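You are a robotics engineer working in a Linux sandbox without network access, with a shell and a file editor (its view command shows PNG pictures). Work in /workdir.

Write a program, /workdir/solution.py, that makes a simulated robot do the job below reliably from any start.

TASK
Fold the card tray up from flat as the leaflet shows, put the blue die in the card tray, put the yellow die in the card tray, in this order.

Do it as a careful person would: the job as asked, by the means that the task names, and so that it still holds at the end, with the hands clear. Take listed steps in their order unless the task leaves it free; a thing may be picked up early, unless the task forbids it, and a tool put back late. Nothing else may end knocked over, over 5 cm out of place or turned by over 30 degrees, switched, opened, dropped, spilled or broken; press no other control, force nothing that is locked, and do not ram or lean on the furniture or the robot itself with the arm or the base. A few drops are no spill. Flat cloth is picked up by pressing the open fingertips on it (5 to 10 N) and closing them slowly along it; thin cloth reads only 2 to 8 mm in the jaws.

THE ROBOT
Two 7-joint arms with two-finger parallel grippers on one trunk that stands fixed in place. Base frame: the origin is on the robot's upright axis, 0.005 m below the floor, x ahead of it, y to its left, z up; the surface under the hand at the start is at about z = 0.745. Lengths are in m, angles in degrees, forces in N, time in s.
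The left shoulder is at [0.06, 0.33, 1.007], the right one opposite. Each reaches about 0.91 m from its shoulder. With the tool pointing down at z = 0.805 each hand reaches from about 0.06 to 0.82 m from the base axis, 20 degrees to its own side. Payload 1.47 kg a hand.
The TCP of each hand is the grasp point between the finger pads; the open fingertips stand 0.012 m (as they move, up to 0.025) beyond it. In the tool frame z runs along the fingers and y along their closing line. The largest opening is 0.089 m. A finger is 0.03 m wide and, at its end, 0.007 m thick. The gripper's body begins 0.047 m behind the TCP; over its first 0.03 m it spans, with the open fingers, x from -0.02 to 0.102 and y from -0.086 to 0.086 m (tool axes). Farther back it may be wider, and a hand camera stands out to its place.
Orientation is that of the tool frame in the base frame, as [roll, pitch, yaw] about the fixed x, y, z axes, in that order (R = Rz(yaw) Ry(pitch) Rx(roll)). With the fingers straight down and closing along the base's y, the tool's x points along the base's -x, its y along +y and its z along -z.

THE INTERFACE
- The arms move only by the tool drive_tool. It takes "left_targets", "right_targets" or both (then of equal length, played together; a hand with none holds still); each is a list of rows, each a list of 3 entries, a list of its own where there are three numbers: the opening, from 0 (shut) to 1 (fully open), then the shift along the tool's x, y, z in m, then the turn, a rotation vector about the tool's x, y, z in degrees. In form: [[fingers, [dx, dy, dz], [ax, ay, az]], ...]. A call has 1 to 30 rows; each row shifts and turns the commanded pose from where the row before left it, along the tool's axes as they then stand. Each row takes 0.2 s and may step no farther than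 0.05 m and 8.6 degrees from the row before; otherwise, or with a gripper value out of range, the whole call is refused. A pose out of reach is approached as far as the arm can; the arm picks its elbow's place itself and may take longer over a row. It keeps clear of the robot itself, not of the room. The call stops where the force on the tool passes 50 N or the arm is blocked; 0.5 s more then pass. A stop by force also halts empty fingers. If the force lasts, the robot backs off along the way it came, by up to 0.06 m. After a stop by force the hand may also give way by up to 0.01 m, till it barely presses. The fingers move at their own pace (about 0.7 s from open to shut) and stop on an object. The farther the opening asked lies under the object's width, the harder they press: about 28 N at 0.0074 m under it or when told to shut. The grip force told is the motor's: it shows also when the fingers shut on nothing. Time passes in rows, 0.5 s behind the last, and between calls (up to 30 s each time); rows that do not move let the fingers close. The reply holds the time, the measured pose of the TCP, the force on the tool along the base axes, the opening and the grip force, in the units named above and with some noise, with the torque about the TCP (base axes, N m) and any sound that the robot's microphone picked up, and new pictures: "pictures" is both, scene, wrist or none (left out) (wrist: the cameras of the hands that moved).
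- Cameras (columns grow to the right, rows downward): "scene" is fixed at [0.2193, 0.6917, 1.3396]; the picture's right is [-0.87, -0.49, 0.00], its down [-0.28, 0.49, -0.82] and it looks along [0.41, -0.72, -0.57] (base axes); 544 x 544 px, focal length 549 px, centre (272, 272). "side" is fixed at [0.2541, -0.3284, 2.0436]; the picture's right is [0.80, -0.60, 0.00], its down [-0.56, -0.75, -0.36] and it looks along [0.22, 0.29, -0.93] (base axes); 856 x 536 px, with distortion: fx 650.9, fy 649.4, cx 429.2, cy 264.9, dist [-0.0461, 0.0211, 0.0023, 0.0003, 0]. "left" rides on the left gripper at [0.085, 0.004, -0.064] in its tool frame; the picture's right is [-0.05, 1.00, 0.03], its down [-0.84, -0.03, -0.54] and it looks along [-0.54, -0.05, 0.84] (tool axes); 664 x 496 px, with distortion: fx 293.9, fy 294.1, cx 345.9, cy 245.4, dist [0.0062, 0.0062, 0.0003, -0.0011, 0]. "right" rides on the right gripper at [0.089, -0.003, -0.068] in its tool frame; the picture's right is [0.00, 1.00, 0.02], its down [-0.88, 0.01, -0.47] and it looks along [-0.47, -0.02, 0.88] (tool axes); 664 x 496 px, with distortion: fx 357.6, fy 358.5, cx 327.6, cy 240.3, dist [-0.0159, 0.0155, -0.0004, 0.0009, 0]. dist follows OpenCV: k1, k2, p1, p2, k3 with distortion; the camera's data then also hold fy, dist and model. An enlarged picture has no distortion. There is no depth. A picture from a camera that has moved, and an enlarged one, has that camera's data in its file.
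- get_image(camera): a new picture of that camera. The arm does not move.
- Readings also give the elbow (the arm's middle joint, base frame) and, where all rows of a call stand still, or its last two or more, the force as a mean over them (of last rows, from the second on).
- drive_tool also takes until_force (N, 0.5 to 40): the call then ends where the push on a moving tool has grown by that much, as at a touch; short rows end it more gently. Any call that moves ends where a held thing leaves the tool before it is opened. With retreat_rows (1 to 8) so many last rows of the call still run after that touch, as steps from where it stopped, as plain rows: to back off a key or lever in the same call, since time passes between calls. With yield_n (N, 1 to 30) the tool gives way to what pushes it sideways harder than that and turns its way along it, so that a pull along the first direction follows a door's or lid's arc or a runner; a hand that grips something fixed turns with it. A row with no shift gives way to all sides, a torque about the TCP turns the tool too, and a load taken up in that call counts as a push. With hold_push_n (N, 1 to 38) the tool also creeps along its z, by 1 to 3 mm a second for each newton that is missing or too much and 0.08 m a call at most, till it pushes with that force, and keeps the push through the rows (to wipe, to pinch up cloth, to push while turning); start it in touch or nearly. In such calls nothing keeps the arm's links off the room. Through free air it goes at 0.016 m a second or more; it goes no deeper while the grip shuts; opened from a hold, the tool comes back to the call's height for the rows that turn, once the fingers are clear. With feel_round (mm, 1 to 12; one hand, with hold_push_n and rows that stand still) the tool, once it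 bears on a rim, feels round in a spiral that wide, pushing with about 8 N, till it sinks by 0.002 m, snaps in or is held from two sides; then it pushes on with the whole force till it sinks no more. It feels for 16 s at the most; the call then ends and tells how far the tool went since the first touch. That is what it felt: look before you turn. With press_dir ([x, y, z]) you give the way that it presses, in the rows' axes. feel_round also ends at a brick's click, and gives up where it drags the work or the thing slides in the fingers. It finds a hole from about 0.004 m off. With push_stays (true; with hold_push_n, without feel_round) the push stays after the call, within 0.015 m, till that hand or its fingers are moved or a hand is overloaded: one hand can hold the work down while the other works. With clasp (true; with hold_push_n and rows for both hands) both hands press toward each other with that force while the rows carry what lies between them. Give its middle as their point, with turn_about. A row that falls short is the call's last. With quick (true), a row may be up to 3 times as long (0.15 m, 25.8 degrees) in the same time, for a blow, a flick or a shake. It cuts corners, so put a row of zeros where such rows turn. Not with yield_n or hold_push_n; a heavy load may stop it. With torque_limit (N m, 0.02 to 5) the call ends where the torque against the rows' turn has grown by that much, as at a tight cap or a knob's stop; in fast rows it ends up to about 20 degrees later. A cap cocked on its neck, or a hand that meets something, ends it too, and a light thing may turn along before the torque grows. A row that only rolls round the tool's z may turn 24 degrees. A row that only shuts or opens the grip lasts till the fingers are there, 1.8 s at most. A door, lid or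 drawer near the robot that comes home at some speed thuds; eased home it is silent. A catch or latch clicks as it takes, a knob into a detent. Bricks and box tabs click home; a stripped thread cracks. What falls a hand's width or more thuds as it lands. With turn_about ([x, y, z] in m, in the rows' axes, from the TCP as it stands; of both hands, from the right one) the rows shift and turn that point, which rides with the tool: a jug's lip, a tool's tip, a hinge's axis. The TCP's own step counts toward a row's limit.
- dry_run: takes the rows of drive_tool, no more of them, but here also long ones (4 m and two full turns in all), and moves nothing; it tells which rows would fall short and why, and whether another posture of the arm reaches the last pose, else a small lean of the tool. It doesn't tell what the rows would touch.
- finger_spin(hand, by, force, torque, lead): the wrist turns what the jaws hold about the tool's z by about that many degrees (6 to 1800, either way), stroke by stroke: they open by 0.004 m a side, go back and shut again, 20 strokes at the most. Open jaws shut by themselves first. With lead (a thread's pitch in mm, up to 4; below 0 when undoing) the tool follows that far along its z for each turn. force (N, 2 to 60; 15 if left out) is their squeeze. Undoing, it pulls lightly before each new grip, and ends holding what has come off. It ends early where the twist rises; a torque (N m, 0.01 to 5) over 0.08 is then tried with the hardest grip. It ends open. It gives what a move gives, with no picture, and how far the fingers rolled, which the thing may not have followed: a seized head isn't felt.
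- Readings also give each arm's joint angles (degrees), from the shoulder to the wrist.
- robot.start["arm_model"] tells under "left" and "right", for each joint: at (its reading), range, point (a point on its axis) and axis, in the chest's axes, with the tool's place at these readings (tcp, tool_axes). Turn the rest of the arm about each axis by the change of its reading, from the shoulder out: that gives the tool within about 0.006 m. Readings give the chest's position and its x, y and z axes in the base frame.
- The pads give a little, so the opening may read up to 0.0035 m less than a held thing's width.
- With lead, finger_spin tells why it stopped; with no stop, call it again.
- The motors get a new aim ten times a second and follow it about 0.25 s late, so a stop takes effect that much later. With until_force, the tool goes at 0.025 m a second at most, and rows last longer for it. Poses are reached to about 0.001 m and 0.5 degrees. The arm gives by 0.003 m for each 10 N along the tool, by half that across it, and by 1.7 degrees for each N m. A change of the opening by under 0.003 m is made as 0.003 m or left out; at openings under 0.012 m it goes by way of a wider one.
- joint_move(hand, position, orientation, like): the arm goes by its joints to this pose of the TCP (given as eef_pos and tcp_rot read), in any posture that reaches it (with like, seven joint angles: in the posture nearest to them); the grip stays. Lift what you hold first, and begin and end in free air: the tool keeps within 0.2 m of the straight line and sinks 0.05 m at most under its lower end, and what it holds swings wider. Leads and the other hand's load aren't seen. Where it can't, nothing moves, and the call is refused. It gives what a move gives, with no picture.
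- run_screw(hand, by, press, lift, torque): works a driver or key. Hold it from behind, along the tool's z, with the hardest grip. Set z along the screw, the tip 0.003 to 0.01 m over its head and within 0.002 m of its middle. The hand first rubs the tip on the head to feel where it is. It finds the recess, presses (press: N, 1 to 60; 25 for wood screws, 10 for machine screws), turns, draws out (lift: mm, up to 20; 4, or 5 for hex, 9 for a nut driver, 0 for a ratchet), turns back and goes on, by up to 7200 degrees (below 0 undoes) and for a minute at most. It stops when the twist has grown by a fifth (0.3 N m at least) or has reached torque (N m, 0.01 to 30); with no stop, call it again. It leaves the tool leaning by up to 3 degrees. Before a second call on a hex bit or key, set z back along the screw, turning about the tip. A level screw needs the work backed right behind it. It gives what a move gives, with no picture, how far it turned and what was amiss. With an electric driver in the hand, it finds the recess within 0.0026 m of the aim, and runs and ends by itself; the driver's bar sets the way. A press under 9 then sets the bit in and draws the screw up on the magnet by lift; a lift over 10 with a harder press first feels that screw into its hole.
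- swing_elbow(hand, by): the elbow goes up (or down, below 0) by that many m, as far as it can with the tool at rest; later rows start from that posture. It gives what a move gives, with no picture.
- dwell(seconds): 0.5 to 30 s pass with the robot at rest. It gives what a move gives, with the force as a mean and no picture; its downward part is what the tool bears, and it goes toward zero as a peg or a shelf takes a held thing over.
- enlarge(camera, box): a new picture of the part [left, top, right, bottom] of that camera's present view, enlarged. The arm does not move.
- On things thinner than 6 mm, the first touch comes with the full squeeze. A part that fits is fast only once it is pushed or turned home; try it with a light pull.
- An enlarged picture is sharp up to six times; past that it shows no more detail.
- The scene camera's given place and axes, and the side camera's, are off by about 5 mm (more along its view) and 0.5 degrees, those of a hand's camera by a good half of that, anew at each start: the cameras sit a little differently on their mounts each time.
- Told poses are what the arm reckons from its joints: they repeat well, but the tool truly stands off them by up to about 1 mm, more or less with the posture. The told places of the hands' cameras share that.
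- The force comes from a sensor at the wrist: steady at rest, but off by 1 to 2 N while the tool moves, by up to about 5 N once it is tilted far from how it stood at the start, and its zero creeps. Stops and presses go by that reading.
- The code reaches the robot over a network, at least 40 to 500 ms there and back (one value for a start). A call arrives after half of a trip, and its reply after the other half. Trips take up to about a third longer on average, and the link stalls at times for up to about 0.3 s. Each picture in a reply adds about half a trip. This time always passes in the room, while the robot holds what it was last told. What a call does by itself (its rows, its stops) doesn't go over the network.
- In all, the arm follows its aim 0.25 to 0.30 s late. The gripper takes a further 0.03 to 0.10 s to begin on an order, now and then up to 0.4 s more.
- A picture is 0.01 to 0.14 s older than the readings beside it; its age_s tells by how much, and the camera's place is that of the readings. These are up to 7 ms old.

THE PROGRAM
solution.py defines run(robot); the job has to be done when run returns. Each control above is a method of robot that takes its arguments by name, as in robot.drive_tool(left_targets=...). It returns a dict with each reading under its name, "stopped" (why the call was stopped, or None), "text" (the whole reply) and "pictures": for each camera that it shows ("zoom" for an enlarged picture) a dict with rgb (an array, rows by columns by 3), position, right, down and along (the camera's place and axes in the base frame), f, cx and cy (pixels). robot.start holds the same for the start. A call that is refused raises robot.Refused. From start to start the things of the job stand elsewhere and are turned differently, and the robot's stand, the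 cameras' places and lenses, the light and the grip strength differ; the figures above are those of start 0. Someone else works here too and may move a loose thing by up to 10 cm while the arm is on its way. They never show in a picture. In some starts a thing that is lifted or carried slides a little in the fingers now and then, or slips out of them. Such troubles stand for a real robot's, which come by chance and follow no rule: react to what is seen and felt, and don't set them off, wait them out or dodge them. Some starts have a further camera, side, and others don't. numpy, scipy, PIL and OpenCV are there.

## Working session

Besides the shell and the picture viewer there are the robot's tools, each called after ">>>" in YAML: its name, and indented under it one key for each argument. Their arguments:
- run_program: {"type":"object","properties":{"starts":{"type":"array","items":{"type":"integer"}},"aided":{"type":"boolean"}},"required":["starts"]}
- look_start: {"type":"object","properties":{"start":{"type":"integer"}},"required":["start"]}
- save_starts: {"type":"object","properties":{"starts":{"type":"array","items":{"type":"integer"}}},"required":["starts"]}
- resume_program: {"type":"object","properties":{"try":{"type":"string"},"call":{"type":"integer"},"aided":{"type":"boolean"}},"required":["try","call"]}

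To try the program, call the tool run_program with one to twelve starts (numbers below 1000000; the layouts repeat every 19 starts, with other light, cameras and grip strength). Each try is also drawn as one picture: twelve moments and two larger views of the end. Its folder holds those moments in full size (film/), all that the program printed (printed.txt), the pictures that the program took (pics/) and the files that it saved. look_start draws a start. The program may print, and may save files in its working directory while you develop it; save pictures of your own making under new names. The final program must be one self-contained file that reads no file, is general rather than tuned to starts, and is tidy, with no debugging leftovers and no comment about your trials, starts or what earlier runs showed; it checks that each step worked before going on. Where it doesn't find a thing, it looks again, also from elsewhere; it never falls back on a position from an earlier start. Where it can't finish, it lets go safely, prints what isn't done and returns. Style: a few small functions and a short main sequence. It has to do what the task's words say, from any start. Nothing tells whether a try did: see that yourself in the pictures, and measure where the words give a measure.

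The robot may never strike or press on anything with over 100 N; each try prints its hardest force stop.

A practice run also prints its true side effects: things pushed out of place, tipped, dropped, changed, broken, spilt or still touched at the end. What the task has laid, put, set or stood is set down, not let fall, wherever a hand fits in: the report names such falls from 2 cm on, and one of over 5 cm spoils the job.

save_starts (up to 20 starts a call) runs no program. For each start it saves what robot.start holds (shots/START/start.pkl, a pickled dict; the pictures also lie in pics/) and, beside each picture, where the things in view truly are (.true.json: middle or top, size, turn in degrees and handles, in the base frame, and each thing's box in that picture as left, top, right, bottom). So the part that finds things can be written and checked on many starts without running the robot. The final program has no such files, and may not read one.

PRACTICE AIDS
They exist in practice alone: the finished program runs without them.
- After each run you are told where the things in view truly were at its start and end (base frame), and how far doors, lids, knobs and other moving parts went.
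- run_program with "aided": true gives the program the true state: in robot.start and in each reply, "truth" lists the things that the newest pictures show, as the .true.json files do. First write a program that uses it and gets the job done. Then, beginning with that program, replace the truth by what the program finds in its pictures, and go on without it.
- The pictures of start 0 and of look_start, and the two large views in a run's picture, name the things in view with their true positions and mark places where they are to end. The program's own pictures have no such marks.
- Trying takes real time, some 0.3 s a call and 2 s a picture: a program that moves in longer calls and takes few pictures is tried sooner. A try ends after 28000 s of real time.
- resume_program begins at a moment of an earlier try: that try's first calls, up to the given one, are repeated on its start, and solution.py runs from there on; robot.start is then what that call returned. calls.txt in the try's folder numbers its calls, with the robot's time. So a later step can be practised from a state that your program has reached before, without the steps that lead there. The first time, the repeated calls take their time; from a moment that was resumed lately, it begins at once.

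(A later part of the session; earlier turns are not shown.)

>>> run_program:
  starts: [38032,57058,85636,114213,154343,194759,247143,332511,422230,570034,779017,959613]

```text
start 38032: the program ran to its end; ended at 793 s after 391 calls; force stops 0; side effects: none; picture: runs/042_start38032/film.png
truly, at the start (base frame, m): card tray middle [0.387, 0.001, 0.734], turned -46.0 degrees; blue die middle [0.354, 0.245, 0.746], turned -77.0 degrees; card tray inside top [0.39, 0.004, 0.736], turned -46.0 degrees; yellow die middle [0.4, -0.372, 0.745], turned -51.0 degrees; card tray right front ear middle [0.409, -0.147, 0.734], turned to 0.0 degrees (shut 90.0, open 0.0); card tray right inner wall middle [0.515, -0.132, 0.734], turned to 0.0 degrees (shut 90.0, open 0.0); card tray right wall top middle [0.494, -0.111, 0.734], turned to 0.0 degrees (shut 90.0, open 0.0); card tray right outer wall middle [0.474, -0.089, 0.734], turned to 0.0 degrees (shut 90.0, open 0.0); card tray left back ear middle [0.366, 0.149, 0.734], turned to 0.0 degrees (shut 90.0, open 0.0); card tray back wall middle [0.451, 0.062, 0.734], turned to 0.0 degrees (shut 90.0, open 0.0); card tray left outer wall middle [0.301, 0.091, 0.734], turned to 0.0 degrees (shut 90.0, open 0.0); card tray right back ear middle [0.534, -0.027, 0.734], turned to 0.0 degrees (shut 90.0, open 0.0); card tray front wall middle [0.324, -0.06, 0.734], turned to 0.0 degrees (shut 90.0, open 0.0); card tray left wall top middle [0.28, 0.113, 0.734], turned to 0.0 degrees (shut 90.0, open 0.0); card tray left inner wall middle [0.26, 0.134, 0.734], turned to 0.0 degrees (shut 90.0, open 0.0); bar stop middle [0.725, -0.409, 0.768], turned -39.0 degrees
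truly, at the end (base frame, m): card tray middle [0.386, -0.036, 0.734], turned -92.0 degrees; blue die middle [0.388, -0.015, 0.749], turned -167.0 degrees; card tray inside top [0.39, -0.036, 0.736], turned -92.0 degrees; yellow die middle [0.387, -0.093, 0.747], turned -47.0 degrees; card tray right wall top middle [0.383, -0.131, 0.787], turned to 92.8 degrees (shut 90.0, open 0.0); card tray left wall top middle [0.389, 0.059, 0.787], turned to 92.6 degrees (shut 90.0, open 0.0); card tray right outer wall middle [0.383, -0.135, 0.761], turned to 89.5 degrees (shut 90.0, open 0.0); card tray right inner wall middle [0.383, -0.128, 0.761], turned to 86.4 degrees (shut 90.0, open 0.0); card tray right back ear middle [0.417, -0.132, 0.76], turned to 89.5 degrees (shut 90.0, open 0.0); card tray right front ear middle [0.348, -0.13, 0.76], turned to 89.5 degrees (shut 90.0, open 0.0); card tray left outer wall middle [0.389, 0.062, 0.761], turned to 89.5 degrees (shut 90.0, open 0.0); card tray left inner wall middle [0.389, 0.055, 0.761], turned to 86.7 degrees (shut 90.0, open 0.0); card tray left front ear middle [0.354, 0.06, 0.76], turned to 89.5 degrees (shut 90.0, open 0.0); card tray left back ear middle [0.423, 0.058, 0.76], turned to 89.5 degrees (shut 90.0, open 0.0); card tray back wall middle [0.448, -0.038, 0.761], turned to 89.4 degrees (shut 90.0, open 0.0); card tray front wall middle [0.324, -0.034, 0.761], turned to 89.4 degrees (shut 90.0, open 0.0)
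truly, parts that move: card tray right front ear turns from 90 (shut) to 0 (open) degrees: 0 at the start, -40.2 to 147.1 on the way, 89.5 at the end; card tray right inner wall turns from 90 (shut) to 0 (open) degrees: 0 at the start, 0 to 109 on the way, 86.4 at the end; card tray right wall top turns from 90 (shut) to 0 (open) degrees: 0 at the start, 0 to 99.2 on the way, 92.8 at the end; card tray right outer wall turns from 90 (shut) to 0 (open) degrees: 0 at the start, 0 to 90.8 on the way, 89.5 at the end; card tray left back ear turns from 90 (shut) to 0 (open) degrees: 0 at the start, -45.7 to 145.4 on the way, 89.5 at the end; card tray back wall turns from 90 (shut) to 0 (open) degrees: 0 at the start, 0 to 151 on the way, 89.4 at the end; card tray left outer wall turns from 90 (shut) to 0 (open) degrees: 0 at the start, 0 to 90.6 on the way, 89.5 at the end; card tray right back ear turns from 90 (shut) to 0 (open) degrees: 0 at the start, -45.7 to 147 on the way, 89.5 at the end
Done: the tray is folded and both dice lie in it.

start 57058: the program ran to its end; ended at 810 s after 391 calls; force stops 1, the hardest at 50 N; side effects: none; picture: runs/042_start57058/film.png
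truly, at the start (base frame, m): card tray middle [0.403, 0.064, 0.735], turned -53.0 degrees; blue die middle [0.377, 0.324, 0.745], turned -118.0 degrees; card tray inside top [0.407, 0.066, 0.736], turned -53.0 degrees; yellow die middle [0.493, -0.298, 0.745], turned 123.0 degrees; card tray right front ear middle [0.408, -0.086, 0.735], turned to 0.0 degrees (shut 90.0, open 0.0); card tray left back ear middle [0.398, 0.214, 0.735], turned to 0.0 degrees (shut 90.0, open 0.0); card tray left outer wall middle [0.328, 0.163, 0.735], turned to 0.0 degrees (shut 90.0, open 0.0); card tray right outer wall middle [0.479, -0.036, 0.735], turned to 0.0 degrees (shut 90.0, open 0.0); card tray front wall middle [0.333, 0.01, 0.735], turned to 0.0 degrees (shut 90.0, open 0.0); card tray back wall middle [0.474, 0.117, 0.735], turned to 0.0 degrees (shut 90.0, open 0.0); card tray right wall top middle [0.497, -0.059, 0.735], turned to 0.0 degrees (shut 90.0, open 0.0); card tray left wall top middle [0.31, 0.187, 0.735], turned to 0.0 degrees (shut 90.0, open 0.0); card tray right inner wall middle [0.515, -0.083, 0.735], turned to 0.0 degrees (shut 90.0, open 0.0); card tray left inner wall middle [0.292, 0.21, 0.735], turned to 0.0 degrees (shut 90.0, open 0.0); card tray left front ear middle [0.26, 0.108, 0.735], turned to 0.0 degrees (shut 90.0, open 0.0); card tray right back ear middle [0.546, 0.019, 0.735], turned to 0.0 degrees (shut 90.0, open 0.0)
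truly, at the end (base frame, m): card tray middle [0.41, -0.007, 0.735], turned -92.0 degrees; blue die middle [0.409, 0.014, 0.748], turned 152.0 degrees; card tray inside top [0.414, -0.007, 0.736], turned -92.0 degrees; yellow die middle [0.407, -0.06, 0.747], turned 124.0 degrees; card tray right wall top middle [0.406, -0.102, 0.788], turned to 93.3 degrees (shut 90.0, open 0.0); card tray left wall top middle [0.414, 0.088, 0.788], turned to 93.1 degrees (shut 90.0, open 0.0); card tray right outer wall middle [0.406, -0.105, 0.762], turned to 89.5 degrees (shut 90.0, open 0.0); card tray right inner wall middle [0.406, -0.098, 0.761], turned to 86.0 degrees (shut 90.0, open 0.0); card tray right front ear middle [0.372, -0.101, 0.76], turned to 89.5 degrees (shut 90.0, open 0.0); card tray right back ear middle [0.441, -0.103, 0.76], turned to 89.5 degrees (shut 90.0, open 0.0); card tray left outer wall middle [0.414, 0.091, 0.762], turned to 89.5 degrees (shut 90.0, open 0.0); card tray left inner wall middle [0.413, 0.084, 0.761], turned to 86.1 degrees (shut 90.0, open 0.0); card tray left front ear middle [0.379, 0.089, 0.76], turned to 89.5 degrees (shut 90.0, open 0.0); card tray left back ear middle [0.448, 0.087, 0.76], turned to 89.5 degrees (shut 90.0, open 0.0); card tray front wall middle [0.348, -0.005, 0.762], turned to 89.4 degrees (shut 90.0, open 0.0); card tray back wall middle [0.472, -0.009, 0.762], turned to 89.4 degrees (shut 90.0, open 0.0)
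truly, parts that move: card tray right front ear turns from 90 (shut) to 0 (open) degrees: 0 at the start, -35 to 149.6 on the way, 89.5 at the end; card tray left back ear turns from 90 (shut) to 0 (open) degrees: 0 at the start, -34.6 to 144.9 on the way, 89.5 at the end; card tray left outer wall turns from 90 (shut) to 0 (open) degrees: 0 at the start, 0 to 90.5 on the way, 89.5 at the end; card tray right outer wall turns from 90 (shut) to 0 (open) degrees: 0 at the start, 0 to 90.6 on the way, 89.5 at the end; card tray front wall turns from 90 (shut) to 0 (open) degrees: 0 at the start, 0 to 148.3 on the way, 89.4 at the end; card tray back wall turns from 90 (shut) to 0 (open) degrees: 0 at the start, 0 to 148.3 on the way, 89.4 at the end; card tray right wall top turns from 90 (shut) to 0 (open) degrees: 0 at the start, 0 to 99.9 on the way, 93.3 at the end; card tray left wall top turns from 90 (shut) to 0 (open) degrees: 0 at the start, 0 to 98.7 on the way, 93.1 at the end
drag_blank was broken off: stopped in row 19 (left hand): the force on the tool passed its limit at 50 N (the readings are from after the stop); the commanded pose is now the measured one
Done: the tray is folded and both dice lie in it.

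start 85636: the program ran to its end; ended at 926 s after 391 calls; force stops 0; side effects: none; picture: runs/042_start85636/film.png
truly, at the start (base frame, m): card tray middle [0.494, 0.032, 0.738], turned -88.0 degrees; blue die middle [0.572, 0.286, 0.749], turned 62.0 degrees; card tray inside top [0.498, 0.032, 0.739], turned -88.0 degrees; yellow die middle [0.551, -0.357, 0.747], turned -157.0 degrees; card tray left front ear middle [0.403, 0.151, 0.738], turned to 0.0 degrees (shut 90.0, open 0.0); card tray right front ear middle [0.412, -0.093, 0.738], turned to 0.0 degrees (shut 90.0, open 0.0); card tray right wall top middle [0.499, -0.123, 0.738], turned to 0.0 degrees (shut 90.0, open 0.0); card tray left wall top middle [0.489, 0.187, 0.738], turned to 0.0 degrees (shut 90.0, open 0.0); card tray left inner wall middle [0.488, 0.216, 0.738], turned to 0.0 degrees (shut 90.0, open 0.0); card tray right inner wall middle [0.5, -0.152, 0.738], turned to 0.0 degrees (shut 90.0, open 0.0); card tray right outer wall middle [0.498, -0.093, 0.738], turned to 0.0 degrees (shut 90.0, open 0.0); card tray left outer wall middle [0.49, 0.157, 0.738], turned to 0.0 degrees (shut 90.0, open 0.0); card tray right back ear middle [0.585, -0.087, 0.738], turned to 0.0 degrees (shut 90.0, open 0.0); card tray left back ear middle [0.577, 0.157, 0.738], turned to 0.0 degrees (shut 90.0, open 0.0); card tray front wall middle [0.406, 0.029, 0.738], turned to 0.0 degrees (shut 90.0, open 0.0); card tray back wall middle [0.582, 0.035, 0.738], turned to 0.0 degrees (shut 90.0, open 0.0)
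truly, at the end (base frame, m): card tray middle [0.511, -0.04, 0.738], turned -91.0 degrees; blue die middle [0.513, -0.02, 0.752], turned -28.0 degrees; card tray inside top [0.515, -0.04, 0.739], turned -91.0 degrees; yellow die middle [0.514, -0.096, 0.75], turned -158.0 degrees; card tray right wall top middle [0.509, -0.136, 0.791], turned to 93.2 degrees (shut 90.0, open 0.0); card tray right outer wall middle [0.509, -0.139, 0.764], turned to 89.5 degrees (shut 90.0, open 0.0); card tray right inner wall middle [0.509, -0.132, 0.764], turned to 86.0 degrees (shut 90.0, open 0.0); card tray right back ear middle [0.544, -0.136, 0.763], turned to 89.5 degrees (shut 90.0, open 0.0); card tray right front ear middle [0.475, -0.135, 0.763], turned to 89.5 degrees (shut 90.0, open 0.0); card tray left wall top middle [0.512, 0.055, 0.791], turned to 92.7 degrees (shut 90.0, open 0.0); card tray left outer wall middle [0.512, 0.058, 0.764], turned to 89.5 degrees (shut 90.0, open 0.0); card tray left inner wall middle [0.512, 0.051, 0.764], turned to 86.5 degrees (shut 90.0, open 0.0); card tray left back ear middle [0.546, 0.054, 0.763], turned to 89.5 degrees (shut 90.0, open 0.0); card tray left front ear middle [0.477, 0.055, 0.763], turned to 89.5 degrees (shut 90.0, open 0.0); card tray back wall middle [0.572, -0.041, 0.764], turned to 89.4 degrees (shut 90.0, open 0.0); card tray front wall middle [0.449, -0.04, 0.764], turned to 89.7 degrees (shut 90.0, open 0.0)
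truly, parts that move: card tray left front ear turns from 90 (shut) to 0 (open) degrees: 0 at the start, -46.4 to 148.2 on the way, 89.5 at the end; card tray right front ear turns from 90 (shut) to 0 (open) degrees: 0 at the start, -46.4 to 152.3 on the way, 89.5 at the end; card tray right wall top turns from 90 (shut) to 0 (open) degrees: 0 at the start, 0 to 99.8 on the way, 93.2 at the end; card tray left wall top turns from 90 (shut) to 0 (open) degrees: 0 at the start, 0 to 99 on the way, 92.7 at the end; card tray left inner wall turns from 90 (shut) to 0 (open) degrees: 0 at the start, 0 to 109.5 on the way, 86.5 at the end; card tray right inner wall turns from 90 (shut) to 0 (open) degrees: 0 at the start, 0 to 108.5 on the way, 86 at the end; card tray right outer wall turns from 90 (shut) to 0 (open) degrees: 0 at the start, 0 to 91.4 on the way, 89.5 at the end; card tray left outer wall turns from 90 (shut) to 0 (open) degrees: 0 at the start, 0 to 90.9 on the way, 89.5 at the end
Done: the tray is folded and both dice lie in it.

start 114213: the program ran to its end; ended at 825 s after 390 calls; force stops 0; side effects: none; picture: runs/042_start114213/film.png
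truly, at the start (base frame, m): card tray middle [0.471, 0.018, 0.745], turned -109.0 degrees; blue die middle [0.458, 0.279, 0.755], turned 131.0 degrees; card tray inside top [0.475, 0.016, 0.746], turned -109.0 degrees; yellow die middle [0.562, -0.293, 0.755], turned -61.0 degrees; card tray left front ear middle [0.428, 0.161, 0.745], turned to 0.0 degrees (shut 90.0, open 0.0); card tray left wall top middle [0.52, 0.165, 0.745], turned to 0.0 degrees (shut 90.0, open 0.0); card tray left outer wall middle [0.511, 0.136, 0.745], turned to 0.0 degrees (shut 90.0, open 0.0); card tray right inner wall middle [0.413, -0.157, 0.745], turned to 0.0 degrees (shut 90.0, open 0.0); card tray left inner wall middle [0.53, 0.192, 0.745], turned to 0.0 degrees (shut 90.0, open 0.0); card tray right wall top middle [0.422, -0.129, 0.745], turned to 0.0 degrees (shut 90.0, open 0.0); card tray right outer wall middle [0.431, -0.101, 0.745], turned to 0.0 degrees (shut 90.0, open 0.0); card tray front wall middle [0.387, 0.046, 0.745], turned to 0.0 degrees (shut 90.0, open 0.0); card tray right back ear middle [0.515, -0.126, 0.745], turned to 0.0 degrees (shut 90.0, open 0.0); card tray right front ear middle [0.35, -0.07, 0.745], turned to 0.0 degrees (shut 90.0, open 0.0); card tray left back ear middle [0.592, 0.106, 0.745], turned to 0.0 degrees (shut 90.0, open 0.0); card tray back wall middle [0.555, -0.01, 0.745], turned to 0.0 degrees (shut 90.0, open 0.0)
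truly, at the end (base frame, m): card tray middle [0.479, -0.001, 0.745], turned -91.0 degrees; blue die middle [0.479, 0.022, 0.758], turned 43.0 degrees; card tray inside top [0.483, -0.001, 0.746], turned -91.0 degrees; yellow die middle [0.481, -0.053, 0.757], turned -61.0 degrees; card tray right wall top middle [0.477, -0.096, 0.798], turned to 93.0 degrees (shut 90.0, open 0.0); card tray left wall top middle [0.482, 0.094, 0.798], turned to 93.0 degrees (shut 90.0, open 0.0); card tray right outer wall middle [0.477, -0.099, 0.771], turned to 89.5 degrees (shut 90.0, open 0.0); card tray right inner wall middle [0.477, -0.092, 0.771], turned to 86.3 degrees (shut 90.0, open 0.0); card tray right back ear middle [0.512, -0.097, 0.77], turned to 89.5 degrees (shut 90.0, open 0.0); card tray right front ear middle [0.443, -0.095, 0.77], turned to 89.5 degrees (shut 90.0, open 0.0); card tray left outer wall middle [0.482, 0.098, 0.771], turned to 89.5 degrees (shut 90.0, open 0.0); card tray left inner wall middle [0.481, 0.091, 0.771], turned to 86.2 degrees (shut 90.0, open 0.0); card tray left front ear middle [0.447, 0.095, 0.77], turned to 89.5 degrees (shut 90.0, open 0.0); card tray left back ear middle [0.516, 0.094, 0.77], turned to 89.5 degrees (shut 90.0, open 0.0); card tray back wall middle [0.541, -0.002, 0.771], turned to 89.4 degrees (shut 90.0, open 0.0); card tray front wall middle [0.418, 0.001, 0.771], turned to 89.4 degrees (shut 90.0, open 0.0)
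truly, parts that move: card tray left front ear turns from 90 (shut) to 0 (open) degrees: 0 at the start, -29.3 to 149.5 on the way, 89.5 at the end; card tray left wall top turns from 90 (shut) to 0 (open) degrees: 0 at the start, 0 to 99.5 on the way, 93 at the end; card tray left outer wall turns from 90 (shut) to 0 (open) degrees: 0 at the start, 0 to 90.5 on the way, 89.5 at the end; card tray right inner wall turns from 90 (shut) to 0 (open) degrees: 0 at the start, 0 to 107.9 on the way, 86.3 at the end; card tray left inner wall turns from 90 (shut) to 0 (open) degrees: 0 at the start, 0 to 109.4 on the way, 86.2 at the end; card tray right wall top turns from 90 (shut) to 0 (open) degrees: 0 at the start, 0 to 99.4 on the way, 93 at the end; card tray right outer wall turns from 90 (shut) to 0 (open) degrees: 0 at the start, 0 to 90.6 on the way, 89.5 at the end; card tray front wall turns from 90 (shut) to 0 (open) degrees: 0 at the start, 0 to 147.1 on the way, 89.4 at the end
Done: the tray is folded and both dice lie in it.

start 154343: the program ran to its end; ended at 821 s after 390 calls; force stops 0; side effects: none; picture: runs/042_start154343/film.png
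truly, at the start (base frame, m): card tray middle [0.471, 0.099, 0.75], turned -94.0 degrees; blue die middle [0.482, 0.347, 0.761], turned 123.0 degrees; card tray inside top [0.475, 0.099, 0.751], turned -94.0 degrees; yellow die middle [0.46, -0.281, 0.761], turned 85.0 degrees; card tray right inner wall middle [0.457, -0.085, 0.75], turned to 0.0 degrees (shut 90.0, open 0.0); card tray right wall top middle [0.459, -0.056, 0.75], turned to 0.0 degrees (shut 90.0, open 0.0); card tray right outer wall middle [0.461, -0.026, 0.75], turned to 0.0 degrees (shut 90.0, open 0.0); card tray right front ear middle [0.375, -0.016, 0.75], turned to 0.0 degrees (shut 90.0, open 0.0); card tray right back ear middle [0.548, -0.03, 0.75], turned to 0.0 degrees (shut 90.0, open 0.0); card tray left front ear middle [0.394, 0.227, 0.75], turned to 0.0 degrees (shut 90.0, open 0.0); card tray left inner wall middle [0.486, 0.282, 0.75], turned to 0.0 degrees (shut 90.0, open 0.0); card tray left wall top middle [0.483, 0.253, 0.75], turned to 0.0 degrees (shut 90.0, open 0.0); card tray left outer wall middle [0.481, 0.223, 0.75], turned to 0.0 degrees (shut 90.0, open 0.0); card tray left back ear middle [0.567, 0.214, 0.75], turned to 0.0 degrees (shut 90.0, open 0.0); card tray front wall middle [0.383, 0.106, 0.75], turned to 0.0 degrees (shut 90.0, open 0.0); card tray back wall middle [0.559, 0.092, 0.75], turned to 0.0 degrees (shut 90.0, open 0.0)
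truly, at the end (base frame, m): card tray middle [0.446, 0.004, 0.75], turned -93.0 degrees; blue die middle [0.448, 0.026, 0.764], turned 33.0 degrees; card tray inside top [0.45, 0.003, 0.751], turned -93.0 degrees; yellow die middle [0.443, -0.051, 0.764], turned 85.0 degrees; card tray right wall top middle [0.442, -0.091, 0.803], turned to 93.5 degrees (shut 90.0, open 0.0); card tray right outer wall middle [0.442, -0.095, 0.777], turned to 89.5 degrees (shut 90.0, open 0.0); card tray right inner wall middle [0.442, -0.088, 0.776], turned to 85.7 degrees (shut 90.0, open 0.0); card tray left wall top middle [0.45, 0.099, 0.803], turned to 92.6 degrees (shut 90.0, open 0.0); card tray right back ear middle [0.477, -0.093, 0.775], turned to 89.5 degrees (shut 90.0, open 0.0); card tray right front ear middle [0.407, -0.09, 0.775], turned to 89.5 degrees (shut 90.0, open 0.0); card tray left outer wall middle [0.451, 0.102, 0.777], turned to 89.5 degrees (shut 90.0, open 0.0); card tray left inner wall middle [0.45, 0.095, 0.777], turned to 86.7 degrees (shut 90.0, open 0.0); card tray left front ear middle [0.416, 0.1, 0.775], turned to 89.5 degrees (shut 90.0, open 0.0); card tray left back ear middle [0.485, 0.097, 0.775], turned to 89.5 degrees (shut 90.0, open 0.0); card tray back wall middle [0.508, 0.001, 0.777], turned to 89.4 degrees (shut 90.0, open 0.0); card tray front wall middle [0.384, 0.006, 0.777], turned to 89.4 degrees (shut 90.0, open 0.0)
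truly, parts that move: card tray right inner wall turns from 90 (shut) to 0 (open) degrees: 0 at the start, 0 to 108.3 on the way, 85.7 at the end; card tray right wall top turns from 90 (shut) to 0 (open) degrees: 0 at the start, 0 to 99.4 on the way, 93.5 at the end; card tray right outer wall turns from 90 (shut) to 0 (open) degrees: 0 at the start, 0 to 90.6 on the way, 89.5 at the end; card tray right front ear turns from 90 (shut) to 0 (open) degrees: 0 at the start, -39.4 to 148.3 on the way, 89.5 at the end; card tray right back ear turns from 90 (shut) to 0 (open) degrees: 0 at the start, -26.5 to 144.5 on the way, 89.5 at the end; card tray left front ear turns from 90 (shut) to 0 (open) degrees: 0 at the start, -39.4 to 148.5 on the way, 89.5 at the end; card tray left inner wall turns from 90 (shut) to 0 (open) degrees: 0 at the start, 0 to 109 on the way, 86.7 at the end; card tray left wall top turns from 90 (shut) to 0 (open) degrees: 0 at the start, 0 to 99 on the way, 92.6 at the end
Done: the tray is folded and both dice lie in it.

start 194759: the program ran to its end; ended at 871 s after 408 calls; force stops 0; side effects: none; picture: runs/042_start194759/film.png
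truly, at the start (base frame, m): card tray middle [0.494, 0.073, 0.736], turned -120.0 degrees; blue die middle [0.429, 0.334, 0.747], turned 18.0 degrees; card tray inside top [0.498, 0.071, 0.737], turned -120.0 degrees; yellow die middle [0.526, -0.301, 0.747], turned -86.0 degrees; card tray right back ear middle [0.509, -0.076, 0.736], turned to 0.0 degrees (shut 90.0, open 0.0); bar stop middle [0.747, -0.358, 0.773], turned -54.0 degrees; roller pin middle [0.693, -0.396, 0.762], turned -54.0 degrees; card tray left front ear middle [0.479, 0.222, 0.736], turned to 0.0 degrees (shut 90.0, open 0.0); card tray front wall middle [0.417, 0.116, 0.736], turned to 0.0 degrees (shut 90.0, open 0.0); thick washer middle [0.647, -0.43, 0.746], turned -54.0 degrees; pin holder middle [0.72, -0.377, 0.743], turned -54.0 degrees; card tray right inner wall middle [0.403, -0.088, 0.736], turned to 0.0 degrees (shut 90.0, open 0.0); card tray right wall top middle [0.418, -0.062, 0.736], turned to 0.0 degrees (shut 90.0, open 0.0); card tray left outer wall middle [0.556, 0.181, 0.736], turned to 0.0 degrees (shut 90.0, open 0.0); card tray right outer wall middle [0.433, -0.036, 0.736], turned to 0.0 degrees (shut 90.0, open 0.0); thrust ring middle [0.793, -0.324, 0.747], turned -54.0 degrees
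truly, at the end (base frame, m): card tray middle [0.44, -0.014, 0.736], turned -92.0 degrees; blue die middle [0.441, 0.007, 0.75], turned -72.0 degrees; card tray inside top [0.444, -0.014, 0.737], turned -92.0 degrees; yellow die middle [0.438, -0.07, 0.75], turned -86.0 degrees; card tray right wall top middle [0.436, -0.109, 0.789], turned to 93.0 degrees (shut 90.0, open 0.0); card tray right outer wall middle [0.436, -0.113, 0.763], turned to 89.5 degrees (shut 90.0, open 0.0); card tray right inner wall middle [0.437, -0.105, 0.763], turned to 86.2 degrees (shut 90.0, open 0.0); card tray left wall top middle [0.444, 0.081, 0.789], turned to 92.7 degrees (shut 90.0, open 0.0); card tray right front ear middle [0.402, -0.108, 0.761], turned to 89.5 degrees (shut 90.0, open 0.0); card tray right back ear middle [0.471, -0.11, 0.761], turned to 89.5 degrees (shut 90.0, open 0.0); card tray left outer wall middle [0.444, 0.084, 0.763], turned to 89.5 degrees (shut 90.0, open 0.0); card tray left inner wall middle [0.444, 0.077, 0.763], turned to 86.5 degrees (shut 90.0, open 0.0); card tray left front ear middle [0.409, 0.082, 0.761], turned to 89.5 degrees (shut 90.0, open 0.0); card tray left back ear middle [0.478, 0.08, 0.761], turned to 89.5 degrees (shut 90.0, open 0.0); card tray front wall middle [0.378, -0.012, 0.763], turned to 89.4 degrees (shut 90.0, open 0.0); card tray back wall middle [0.502, -0.016, 0.763], turned to 89.4 degrees (shut 90.0, open 0.0)
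truly, parts that move: card tray right back ear turns from 90 (shut) to 0 (open) degrees: 0 at the start, -27.9 to 146.4 on the way, 89.5 at the end; card tray left front ear turns from 90 (shut) to 0 (open) degrees: 0 at the start, -28.4 to 146.1 on the way, 89.5 at the end; card tray front wall turns from 90 (shut) to 0 (open) degrees: 0 at the start, 0 to 146.9 on the way, 89.4 at the end; card tray right inner wall turns from 90 (shut) to 0 (open) degrees: 0 at the start, 0 to 108.7 on the way, 86.2 at the end; card tray right wall top turns from 90 (shut) to 0 (open) degrees: 0 at the start, 0 to 99.9 on the way, 93 at the end; card tray left outer wall turns from 90 (shut) to 0 (open) degrees: 0 at the start, 0 to 90.5 on the way, 89.5 at the end; card tray right outer wall turns from 90 (shut) to 0 (open) degrees: 0 at the start, 0 to 90.7 on the way, 89.5 at the end; card tray left wall top turns from 90 (shut) to 0 (open) degrees: 0 at the start, 0 to 98.4 on the way, 92.7 at the end
Done: the tray is folded and both dice lie in it.

start 247143: the program ran to its end; ended at 864 s after 406 calls; force stops 0; side effects: none; picture: runs/042_start247143/film.png
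truly, at the start (base frame, m): card tray middle [0.524, -0.076, 0.741], turned 77.0 degrees; blue die middle [0.446, 0.294, 0.751], turned 174.0 degrees; card tray inside top [0.52, -0.075, 0.742], turned 77.0 degrees; yellow die middle [0.55, -0.367, 0.751], turned 26.0 degrees; card tray left inner wall middle [0.484, -0.256, 0.741], turned to 0.0 degrees (shut 90.0, open 0.0); card tray left wall top middle [0.49, -0.227, 0.741], turned to 0.0 degrees (shut 90.0, open 0.0); card tray left outer wall middle [0.497, -0.198, 0.741], turned to 0.0 degrees (shut 90.0, open 0.0); card tray left back ear middle [0.413, -0.176, 0.741], turned to 0.0 degrees (shut 90.0, open 0.0); card tray left front ear middle [0.582, -0.214, 0.741], turned to 0.0 degrees (shut 90.0, open 0.0); card tray right back ear middle [0.466, 0.062, 0.741], turned to 0.0 degrees (shut 90.0, open 0.0); thick washer middle [0.655, -0.408, 0.751], turned -128.0 degrees; card tray right wall top middle [0.558, 0.075, 0.741], turned to 0.0 degrees (shut 90.0, open 0.0); card tray right inner wall middle [0.564, 0.104, 0.741], turned to 0.0 degrees (shut 90.0, open 0.0); card tray back wall middle [0.438, -0.057, 0.741], turned to 0.0 degrees (shut 90.0, open 0.0); card tray right outer wall middle [0.551, 0.046, 0.741], turned to 0.0 degrees (shut 90.0, open 0.0); card tray front wall middle [0.61, -0.095, 0.741], turned to 0.0 degrees (shut 90.0, open 0.0)
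truly, at the end (base frame, m): card tray middle [0.461, -0.04, 0.74], turned 87.0 degrees; blue die middle [0.462, -0.018, 0.754], turned 83.0 degrees; card tray inside top [0.457, -0.04, 0.742], turned 87.0 degrees; yellow die middle [0.458, -0.094, 0.754], turned 26.0 degrees; card tray left wall top middle [0.457, -0.135, 0.793], turned to 93.0 degrees (shut 90.0, open 0.0); card tray left outer wall middle [0.456, -0.139, 0.767], turned to 89.5 degrees (shut 90.0, open 0.0); card tray left inner wall middle [0.457, -0.132, 0.767], turned to 86.3 degrees (shut 90.0, open 0.0); card tray left front ear middle [0.491, -0.137, 0.766], turned to 89.5 degrees (shut 90.0, open 0.0); card tray right wall top middle [0.466, 0.055, 0.793], turned to 93.2 degrees (shut 90.0, open 0.0); card tray left back ear middle [0.422, -0.134, 0.766], turned to 89.5 degrees (shut 90.0, open 0.0); card tray right outer wall middle [0.466, 0.058, 0.767], turned to 89.5 degrees (shut 90.0, open 0.0); card tray right inner wall middle [0.466, 0.051, 0.767], turned to 86.0 degrees (shut 90.0, open 0.0); card tray right back ear middle [0.432, 0.056, 0.766], turned to 89.5 degrees (shut 90.0, open 0.0); card tray right front ear middle [0.501, 0.053, 0.766], turned to 89.5 degrees (shut 90.0, open 0.0); card tray front wall middle [0.523, -0.043, 0.767], turned to 89.4 degrees (shut 90.0, open 0.0); card tray back wall middle [0.4, -0.037, 0.767], turned to 89.4 degrees (shut 90.0, open 0.0)
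truly, parts that move: card tray left inner wall turns from 90 (shut) to 0 (open) degrees: 0 at the start, 0 to 109 on the way, 86.3 at the end; card tray left wall top turns from 90 (shut) to 0 (open) degrees: 0 at the start, 0 to 99.2 on the way, 93 at the end; card tray left outer wall turns from 90 (shut) to 0 (open) degrees: 0 at the start, 0 to 90.5 on the way, 89.5 at the end; card tray left back ear turns from 90 (shut) to 0 (open) degrees: 0 at the start, -30.4 to 151.1 on the way, 89.5 at the end; card tray left front ear turns from 90 (shut) to 0 (open) degrees: 0 at the start, -27.9 to 142.5 on the way, 89.5 at the end; card tray right back ear turns from 90 (shut) to 0 (open) degrees: 0 at the start, -30.4 to 148.7 on the way, 89.5 at the end; card tray right wall top turns from 90 (shut) to 0 (open) degrees: 0 at the start, 0 to 99.5 on the way, 93.2 at the end; card tray right inner wall turns from 90 (shut) to 0 (open) degrees: 0 at the start, 0 to 108.7 on the way, 86 at the end
Done: the tray is folded and both dice lie in it.

start 332511: the program ran to its end; ended at 823 s after 398 calls; force stops 1, the hardest at 51 N; side effects: none; picture: runs/042_start332511/film.png
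truly, at the start (base frame, m): card tray middle [0.471, 0.021, 0.732], turned -85.0 degrees; blue die middle [0.525, 0.319, 0.743], turned 15.0 degrees; card tray inside top [0.475, 0.021, 0.734], turned -85.0 degrees; yellow die middle [0.472, -0.291, 0.743], turned 148.0 degrees; card tray right wall top middle [0.484, -0.134, 0.732], turned to 0.0 degrees (shut 90.0, open 0.0); card tray right outer wall middle [0.481, -0.104, 0.732], turned to 0.0 degrees (shut 90.0, open 0.0); card tray right inner wall middle [0.486, -0.163, 0.732], turned to 0.0 degrees (shut 90.0, open 0.0); card tray right front ear middle [0.394, -0.108, 0.732], turned to 0.0 degrees (shut 90.0, open 0.0); card tray left inner wall middle [0.456, 0.204, 0.732], turned to 0.0 degrees (shut 90.0, open 0.0); card tray left wall top middle [0.459, 0.175, 0.732], turned to 0.0 degrees (shut 90.0, open 0.0); card tray left outer wall middle [0.461, 0.145, 0.732], turned to 0.0 degrees (shut 90.0, open 0.0); card tray right back ear middle [0.567, -0.094, 0.732], turned to 0.0 degrees (shut 90.0, open 0.0); card tray left front ear middle [0.375, 0.135, 0.732], turned to 0.0 degrees (shut 90.0, open 0.0); card tray front wall middle [0.383, 0.014, 0.732], turned to 0.0 degrees (shut 90.0, open 0.0); card tray left back ear middle [0.548, 0.149, 0.732], turned to 0.0 degrees (shut 90.0, open 0.0); card tray back wall middle [0.559, 0.028, 0.732], turned to 0.0 degrees (shut 90.0, open 0.0)
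truly, at the end (base frame, m): card tray middle [0.443, -0.001, 0.732], turned -93.0 degrees; blue die middle [0.445, 0.021, 0.745], turned -75.0 degrees; card tray inside top [0.447, -0.002, 0.734], turned -93.0 degrees; yellow die middle [0.441, -0.055, 0.746], turned 148.0 degrees; card tray right wall top middle [0.439, -0.097, 0.785], turned to 93.5 degrees (shut 90.0, open 0.0); card tray right outer wall middle [0.439, -0.1, 0.759], turned to 89.5 degrees (shut 90.0, open 0.0); card tray right inner wall middle [0.439, -0.093, 0.759], turned to 85.7 degrees (shut 90.0, open 0.0); card tray left wall top middle [0.448, 0.094, 0.785], turned to 92.7 degrees (shut 90.0, open 0.0); card tray right back ear middle [0.473, -0.098, 0.758], turned to 89.5 degrees (shut 90.0, open 0.0); card tray right front ear middle [0.404, -0.095, 0.758], turned to 89.5 degrees (shut 90.0, open 0.0); card tray left outer wall middle [0.448, 0.097, 0.759], turned to 89.5 degrees (shut 90.0, open 0.0); card tray left inner wall middle [0.447, 0.09, 0.759], turned to 86.5 degrees (shut 90.0, open 0.0); card tray left front ear middle [0.413, 0.095, 0.758], turned to 89.5 degrees (shut 90.0, open 0.0); card tray left back ear middle [0.482, 0.092, 0.758], turned to 89.5 degrees (shut 90.0, open 0.0); card tray back wall middle [0.505, -0.004, 0.759], turned to 89.4 degrees (shut 90.0, open 0.0); card tray front wall middle [0.382, 0.001, 0.759], turned to 89.4 degrees (shut 90.0, open 0.0)
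truly, parts that move: card tray right wall top turns from 90 (shut) to 0 (open) degrees: 0 at the start, 0 to 99.4 on the way, 93.5 at the end; card tray right outer wall turns from 90 (shut) to 0 (open) degrees: 0 at the start, 0 to 90.5 on the way, 89.5 at the end; card tray right inner wall turns from 90 (shut) to 0 (open) degrees: 0 at the start, 0 to 107.6 on the way, 85.7 at the end; card tray right front ear turns from 90 (shut) to 0 (open) degrees: 0 at the start, -37.4 to 147.2 on the way, 89.5 at the end; card tray left inner wall turns from 90 (shut) to 0 (open) degrees: 0 at the start, 0 to 108.2 on the way, 86.5 at the end; card tray left wall top turns from 90 (shut) to 0 (open) degrees: 0 at the start, 0 to 99.2 on the way, 92.7 at the end; card tray left outer wall turns from 90 (shut) to 0 (open) degrees: 0 at the start, 0 to 90.6 on the way, 89.5 at the end; card tray right back ear turns from 90 (shut) to 0 (open) degrees: 0 at the start, -42 to 147 on the way, 89.5 at the end
Done: the tray is folded and both dice lie in it.

start 422230: the program ran to its end; ended at 946 s after 400 calls; force stops 0; side effects: none; picture: runs/042_start422230/film.png
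truly, at the start (base frame, m): card tray middle [0.632, -0.058, 0.732], turned -82.0 degrees; blue die middle [0.562, 0.32, 0.743], turned -24.0 degrees; card tray inside top [0.636, -0.057, 0.733], turned -82.0 degrees; yellow die middle [0.595, -0.29, 0.742], turned -24.0 degrees; card tray left front ear middle [0.53, 0.051, 0.732], turned to -0.0 degrees (shut 90.0, open 0.0); card tray left inner wall middle [0.607, 0.125, 0.732], turned to 0.0 degrees (shut 90.0, open 0.0); card tray left wall top middle [0.611, 0.096, 0.732], turned to 0.0 degrees (shut 90.0, open 0.0); card tray left outer wall middle [0.615, 0.066, 0.732], turned to -0.0 degrees (shut 90.0, open 0.0); card tray front wall middle [0.545, -0.07, 0.732], turned to -0.0 degrees (shut 90.0, open 0.0); card tray right front ear middle [0.563, -0.19, 0.732], turned to 0.0 degrees (shut 90.0, open 0.0); card tray left back ear middle [0.702, 0.075, 0.732], turned to 0.0 degrees (shut 90.0, open 0.0); card tray right outer wall middle [0.649, -0.182, 0.732], turned to -0.0 degrees (shut 90.0, open 0.0); card tray right wall top middle [0.653, -0.211, 0.732], turned to 0.0 degrees (shut 90.0, open 0.0); card tray right inner wall middle [0.657, -0.24, 0.732], turned to 0.0 degrees (shut 90.0, open 0.0); card tray back wall middle [0.72, -0.046, 0.732], turned to -0.0 degrees (shut 90.0, open 0.0); card tray leaflet middle [0.835, 0.139, 0.863], turned -84.0 degrees
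truly, at the end (base frame, m): card tray middle [0.499, -0.001, 0.731], turned -92.0 degrees; blue die middle [0.498, 0.02, 0.746], turned -114.0 degrees; card tray inside top [0.503, -0.001, 0.733], turned -92.0 degrees; yellow die middle [0.496, -0.055, 0.744], turned -22.0 degrees; card tray right wall top middle [0.496, -0.096, 0.784], turned to 92.6 degrees (shut 90.0, open 0.0); card tray right outer wall middle [0.496, -0.099, 0.758], turned to 89.5 degrees (shut 90.0, open 0.0); card tray right inner wall middle [0.496, -0.092, 0.758], turned to 86.6 degrees (shut 90.0, open 0.0); card tray right front ear middle [0.461, -0.095, 0.757], turned to 89.5 degrees (shut 90.0, open 0.0); card tray left wall top middle [0.501, 0.094, 0.784], turned to 92.8 degrees (shut 90.0, open 0.0); card tray right back ear middle [0.53, -0.097, 0.757], turned to 89.5 degrees (shut 90.0, open 0.0); card tray left outer wall middle [0.501, 0.098, 0.758], turned to 89.5 degrees (shut 90.0, open 0.0); card tray left inner wall middle [0.501, 0.091, 0.758], turned to 86.4 degrees (shut 90.0, open 0.0); card tray left front ear middle [0.467, 0.095, 0.757], turned to 89.5 degrees (shut 90.0, open 0.0); card tray left back ear middle [0.536, 0.093, 0.757], turned to 89.5 degrees (shut 90.0, open 0.0); card tray front wall middle [0.437, 0.001, 0.758], turned to 89.4 degrees (shut 90.0, open 0.0); card tray back wall middle [0.56, -0.003, 0.758], turned to 89.4 degrees (shut 90.0, open 0.0)
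truly, parts that move: card tray left front ear turns from 90 (shut) to 0 (open) degrees: -0 at the start, -27.9 to 153.7 on the way, 89.5 at the end; card tray left inner wall turns from 90 (shut) to 0 (open) degrees: 0 at the start, 0 to 108.7 on the way, 86.4 at the end; card tray left wall top turns from 90 (shut) to 0 (open) degrees: 0 at the start, 0 to 99.7 on the way, 92.8 at the end; card tray left outer wall turns from 90 (shut) to 0 (open) degrees: -0 at the start, -0 to 91.5 on the way, 89.5 at the end; card tray front wall turns from 90 (shut) to 0 (open) degrees: -0 at the start, -0 to 146.6 on the way, 89.4 at the end; card tray right front ear turns from 90 (shut) to 0 (open) degrees: 0 at the start, -27.9 to 151.2 on the way, 89.5 at the end; card tray left back ear turns from 90 (shut) to 0 (open) degrees: 0 at the start, -27.9 to 144.1 on the way, 89.5 at the end; card tray right outer wall turns from 90 (shut) to 0 (open) degrees: -0 at the start, -0 to 90.6 on the way, 89.5 at the end
Done: the tray is folded and both dice lie in it.

start 570034: the program ran to its end; ended at 797 s after 399 calls; force stops 0; side effects: none; picture: runs/042_start570034/film.png
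truly, at the start (base frame, m): card tray middle [0.435, -0.036, 0.736], turned -76.0 degrees; blue die middle [0.469, 0.235, 0.746], turned -108.0 degrees; card tray inside top [0.439, -0.035, 0.738], turned -76.0 degrees; yellow die middle [0.518, -0.326, 0.746], turned 2.0 degrees; card tray left back ear middle [0.489, 0.104, 0.736], turned to 0.0 degrees (shut 90.0, open 0.0); card tray left inner wall middle [0.39, 0.143, 0.736], turned to 0.0 degrees (shut 90.0, open 0.0); card tray left wall top middle [0.397, 0.114, 0.736], turned to 0.0 degrees (shut 90.0, open 0.0); card tray right inner wall middle [0.481, -0.214, 0.736], turned to 0.0 degrees (shut 90.0, open 0.0); card tray left outer wall middle [0.404, 0.085, 0.736], turned to 0.0 degrees (shut 90.0, open 0.0); card tray right wall top middle [0.474, -0.186, 0.736], turned to 0.0 degrees (shut 90.0, open 0.0); thick washer middle [0.632, -0.459, 0.745], turned -102.0 degrees; card tray right outer wall middle [0.466, -0.157, 0.736], turned to 0.0 degrees (shut 90.0, open 0.0); card tray right back ear middle [0.55, -0.133, 0.736], turned to 0.0 degrees (shut 90.0, open 0.0); card tray back wall middle [0.521, -0.014, 0.736], turned to 0.0 degrees (shut 90.0, open 0.0); roller pin middle [0.684, -0.47, 0.759], turned -102.0 degrees; card tray right front ear middle [0.381, -0.176, 0.736], turned to 0.0 degrees (shut 90.0, open 0.0)
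truly, at the end (base frame, m): card tray middle [0.451, -0.035, 0.736], turned -92.0 degrees; blue die middle [0.453, -0.014, 0.749], turned 163.0 degrees; card tray inside top [0.455, -0.035, 0.737], turned -92.0 degrees; yellow die middle [0.448, -0.089, 0.749], turned 3.0 degrees; card tray right wall top middle [0.447, -0.13, 0.789], turned to 93.3 degrees (shut 90.0, open 0.0); card tray right outer wall middle [0.447, -0.134, 0.763], turned to 89.5 degrees (shut 90.0, open 0.0); card tray left wall top middle [0.455, 0.06, 0.789], turned to 93.2 degrees (shut 90.0, open 0.0); card tray right inner wall middle [0.448, -0.127, 0.763], turned to 85.9 degrees (shut 90.0, open 0.0); card tray right front ear middle [0.413, -0.129, 0.762], turned to 89.5 degrees (shut 90.0, open 0.0); card tray right back ear middle [0.482, -0.132, 0.762], turned to 89.5 degrees (shut 90.0, open 0.0); card tray left outer wall middle [0.455, 0.063, 0.763], turned to 89.5 degrees (shut 90.0, open 0.0); card tray left inner wall middle [0.455, 0.056, 0.763], turned to 86.0 degrees (shut 90.0, open 0.0); card tray left front ear middle [0.42, 0.061, 0.762], turned to 89.5 degrees (shut 90.0, open 0.0); card tray left back ear middle [0.489, 0.058, 0.762], turned to 89.5 degrees (shut 90.0, open 0.0); card tray front wall middle [0.389, -0.033, 0.763], turned to 89.4 degrees (shut 90.0, open 0.0); card tray back wall middle [0.513, -0.038, 0.763], turned to 89.4 degrees (shut 90.0, open 0.0)
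truly, parts that move: card tray left back ear turns from 90 (shut) to 0 (open) degrees: 0 at the start, -27.9 to 145.2 on the way, 89.5 at the end; card tray left inner wall turns from 90 (shut) to 0 (open) degrees: 0 at the start, 0 to 108.9 on the way, 86 at the end; card tray left wall top turns from 90 (shut) to 0 (open) degrees: 0 at the start, 0 to 98.7 on the way, 93.2 at the end; card tray right inner wall turns from 90 (shut) to 0 (open) degrees: 0 at the start, 0 to 108.2 on the way, 85.9 at the end; card tray left outer wall turns from 90 (shut) to 0 (open) degrees: 0 at the start, 0 to 90.6 on the way, 89.5 at the end; card tray right wall top turns from 90 (shut) to 0 (open) degrees: 0 at the start, 0 to 99.1 on the way, 93.3 at the end; card tray right outer wall turns from 90 (shut) to 0 (open) degrees: 0 at the start, 0 to 90.5 on the way, 89.5 at the end; card tray right back ear turns from 90 (shut) to 0 (open) degrees: 0 at the start, -27.9 to 143.4 on the way, 89.5 at the end
Done: the tray is folded and both dice lie in it.

start 779017: the program ran to its end; ended at 976 s after 416 calls; force stops 0; side effects: none; picture: runs/042_start779017/film.png
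truly, at the start (base frame, m): card tray middle [0.526, -0.057, 0.735], turned -56.0 degrees; blue die middle [0.453, 0.305, 0.745], turned -125.0 degrees; card tray inside top [0.53, -0.054, 0.737], turned -56.0 degrees; yellow die middle [0.567, -0.299, 0.746], turned -158.0 degrees; card tray left inner wall middle [0.424, 0.097, 0.735], turned to 0.0 degrees (shut 90.0, open 0.0); card tray left wall top middle [0.441, 0.072, 0.735], turned to 0.0 degrees (shut 90.0, open 0.0); card tray left outer wall middle [0.457, 0.047, 0.735], turned to 0.0 degrees (shut 90.0, open 0.0); card tray left back ear middle [0.531, 0.093, 0.735], turned to 0.0 degrees (shut 90.0, open 0.0); card tray front wall middle [0.453, -0.105, 0.735], turned to 0.0 degrees (shut 90.0, open 0.0); card tray right front ear middle [0.522, -0.206, 0.735], turned to 0.0 degrees (shut 90.0, open 0.0); card tray left front ear middle [0.387, -0.003, 0.735], turned to 0.0 degrees (shut 90.0, open 0.0); card tray right outer wall middle [0.596, -0.161, 0.735], turned to 0.0 degrees (shut 90.0, open 0.0); card tray back wall middle [0.6, -0.008, 0.735], turned to 0.0 degrees (shut 90.0, open 0.0); card tray right wall top middle [0.612, -0.186, 0.735], turned to 0.0 degrees (shut 90.0, open 0.0); card tray right inner wall middle [0.628, -0.21, 0.735], turned to 0.0 degrees (shut 90.0, open 0.0); card tray leaflet middle [0.763, 0.1, 0.866], turned -80.0 degrees
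truly, at the end (base frame, m): card tray middle [0.488, -0.01, 0.735], turned -92.0 degrees; blue die middle [0.49, 0.011, 0.748], turned 145.0 degrees; card tray inside top [0.492, -0.01, 0.737], turned -92.0 degrees; yellow die middle [0.488, -0.067, 0.749], turned -158.0 degrees; card tray right wall top middle [0.484, -0.105, 0.788], turned to 92.6 degrees (shut 90.0, open 0.0); card tray left wall top middle [0.492, 0.085, 0.788], turned to 92.6 degrees (shut 90.0, open 0.0); card tray right outer wall middle [0.484, -0.109, 0.762], turned to 89.5 degrees (shut 90.0, open 0.0); card tray right inner wall middle [0.484, -0.102, 0.762], turned to 86.6 degrees (shut 90.0, open 0.0); card tray right back ear middle [0.518, -0.107, 0.761], turned to 89.5 degrees (shut 90.0, open 0.0); card tray right front ear middle [0.449, -0.104, 0.761], turned to 89.5 degrees (shut 90.0, open 0.0); card tray left outer wall middle [0.492, 0.088, 0.762], turned to 89.5 degrees (shut 90.0, open 0.0); card tray left inner wall middle [0.492, 0.081, 0.762], turned to 86.6 degrees (shut 90.0, open 0.0); card tray left front ear middle [0.457, 0.086, 0.761], turned to 89.5 degrees (shut 90.0, open 0.0); card tray left back ear middle [0.526, 0.083, 0.761], turned to 89.5 degrees (shut 90.0, open 0.0); card tray back wall middle [0.55, -0.013, 0.762], turned to 89.4 degrees (shut 90.0, open 0.0); card tray front wall middle [0.426, -0.008, 0.762], turned to 89.7 degrees (shut 90.0, open 0.0)
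truly, parts that move: card tray left inner wall turns from 90 (shut) to 0 (open) degrees: 0 at the start, 0 to 109.3 on the way, 86.6 at the end; card tray left wall top turns from 90 (shut) to 0 (open) degrees: 0 at the start, 0 to 99 on the way, 92.6 at the end; card tray left outer wall turns from 90 (shut) to 0 (open) degrees: 0 at the start, 0 to 90.6 on the way, 89.5 at the end; card tray left back ear turns from 90 (shut) to 0 (open) degrees: 0 at the start, -25.2 to 146.4 on the way, 89.5 at the end; card tray front wall turns from 90 (shut) to 0 (open) degrees: 0 at the start, 0 to 150.6 on the way, 89.7 at the end; card tray right front ear turns from 90 (shut) to 0 (open) degrees: 0 at the start, -44.2 to 152.9 on the way, 89.5 at the end; card tray left front ear turns from 90 (shut) to 0 (open) degrees: 0 at the start, -44.2 to 149.5 on the way, 89.5 at the end; card tray right outer wall turns from 90 (shut) to 0 (open) degrees: 0 at the start, 0 to 90.6 on the way, 89.5 at the end
Done: the tray is folded and both dice lie in it.

start 959613: the program ran to its end; ended at 842 s after 409 calls; force stops 0; side effects: none; picture: runs/042_start959613/film.png
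truly, at the start (base frame, m): card tray middle [0.421, -0.037, 0.74], turned 74.0 degrees; blue die middle [0.414, 0.205, 0.751], turned 90.0 degrees; card tray inside top [0.417, -0.036, 0.742], turned 74.0 degrees; yellow die middle [0.457, -0.357, 0.75], turned -97.0 degrees; card tray left wall top middle [0.379, -0.186, 0.74], turned to 0.0 degrees (shut 90.0, open 0.0); card tray left inner wall middle [0.371, -0.214, 0.74], turned to 0.0 degrees (shut 90.0, open 0.0); card tray left outer wall middle [0.387, -0.157, 0.74], turned to 0.0 degrees (shut 90.0, open 0.0); card tray left front ear middle [0.471, -0.178, 0.74], turned to 0.0 degrees (shut 90.0, open 0.0); card tray right back ear middle [0.371, 0.104, 0.74], turned to 0.0 degrees (shut 90.0, open 0.0); card tray right outer wall middle [0.455, 0.083, 0.74], turned to 0.0 degrees (shut 90.0, open 0.0); card tray right wall top middle [0.463, 0.112, 0.74], turned to 0.0 degrees (shut 90.0, open 0.0); card tray left back ear middle [0.304, -0.131, 0.74], turned to 0.0 degrees (shut 90.0, open 0.0); card tray right inner wall middle [0.471, 0.14, 0.74], turned to 0.0 degrees (shut 90.0, open 0.0); card tray back wall middle [0.336, -0.013, 0.74], turned to 0.0 degrees (shut 90.0, open 0.0); card tray front wall middle [0.506, -0.061, 0.74], turned to 0.0 degrees (shut 90.0, open 0.0); card tray leaflet middle [0.698, -0.126, 0.871], turned -80.0 degrees
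truly, at the end (base frame, m): card tray middle [0.396, -0.042, 0.74], turned 88.0 degrees; blue die middle [0.399, -0.02, 0.754], turned -3.0 degrees; card tray inside top [0.392, -0.042, 0.742], turned 88.0 degrees; yellow die middle [0.395, -0.098, 0.753], turned -97.0 degrees; card tray left wall top middle [0.393, -0.138, 0.793], turned to 93.2 degrees (shut 90.0, open 0.0); card tray left outer wall middle [0.393, -0.141, 0.767], turned to 89.5 degrees (shut 90.0, open 0.0); card tray left inner wall middle [0.393, -0.134, 0.767], turned to 86.0 degrees (shut 90.0, open 0.0); card tray left front ear middle [0.428, -0.139, 0.766], turned to 89.5 degrees (shut 90.0, open 0.0); card tray left back ear middle [0.358, -0.136, 0.766], turned to 89.5 degrees (shut 90.0, open 0.0); card tray right wall top middle [0.4, 0.053, 0.793], turned to 93.5 degrees (shut 90.0, open 0.0); card tray right outer wall middle [0.4, 0.056, 0.767], turned to 89.5 degrees (shut 90.0, open 0.0); card tray right inner wall middle [0.4, 0.049, 0.767], turned to 85.7 degrees (shut 90.0, open 0.0); card tray right back ear middle [0.365, 0.054, 0.766], turned to 89.5 degrees (shut 90.0, open 0.0); card tray right front ear middle [0.435, 0.051, 0.766], turned to 89.5 degrees (shut 90.0, open 0.0); card tray front wall middle [0.458, -0.045, 0.767], turned to 89.4 degrees (shut 90.0, open 0.0); card tray back wall middle [0.335, -0.04, 0.767], turned to 89.4 degrees (shut 90.0, open 0.0)
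truly, parts that move: card tray left wall top turns from 90 (shut) to 0 (open) degrees: 0 at the start, 0 to 100 on the way, 93.2 at the end; card tray left inner wall turns from 90 (shut) to 0 (open) degrees: 0 at the start, 0 to 109.5 on the way, 86 at the end; card tray left outer wall turns from 90 (shut) to 0 (open) degrees: 0 at the start, 0 to 90.5 on the way, 89.5 at the end; card tray left front ear turns from 90 (shut) to 0 (open) degrees: 0 at the start, -47.4 to 145.4 on the way, 89.5 at the end; card tray right back ear turns from 90 (shut) to 0 (open) degrees: 0 at the start, -41.8 to 146.9 on the way, 89.5 at the end; card tray right outer wall turns from 90 (shut) to 0 (open) degrees: 0 at the start, 0 to 90.6 on the way, 89.5 at the end; card tray right wall top turns from 90 (shut) to 0 (open) degrees: 0 at the start, 0 to 99.9 on the way, 93.5 at the end; card tray left back ear turns from 90 (shut) to 0 (open) degrees: 0 at the start, -41.8 to 147.4 on the way, 89.5 at the end
Done: the tray is folded and both dice lie in it.
```

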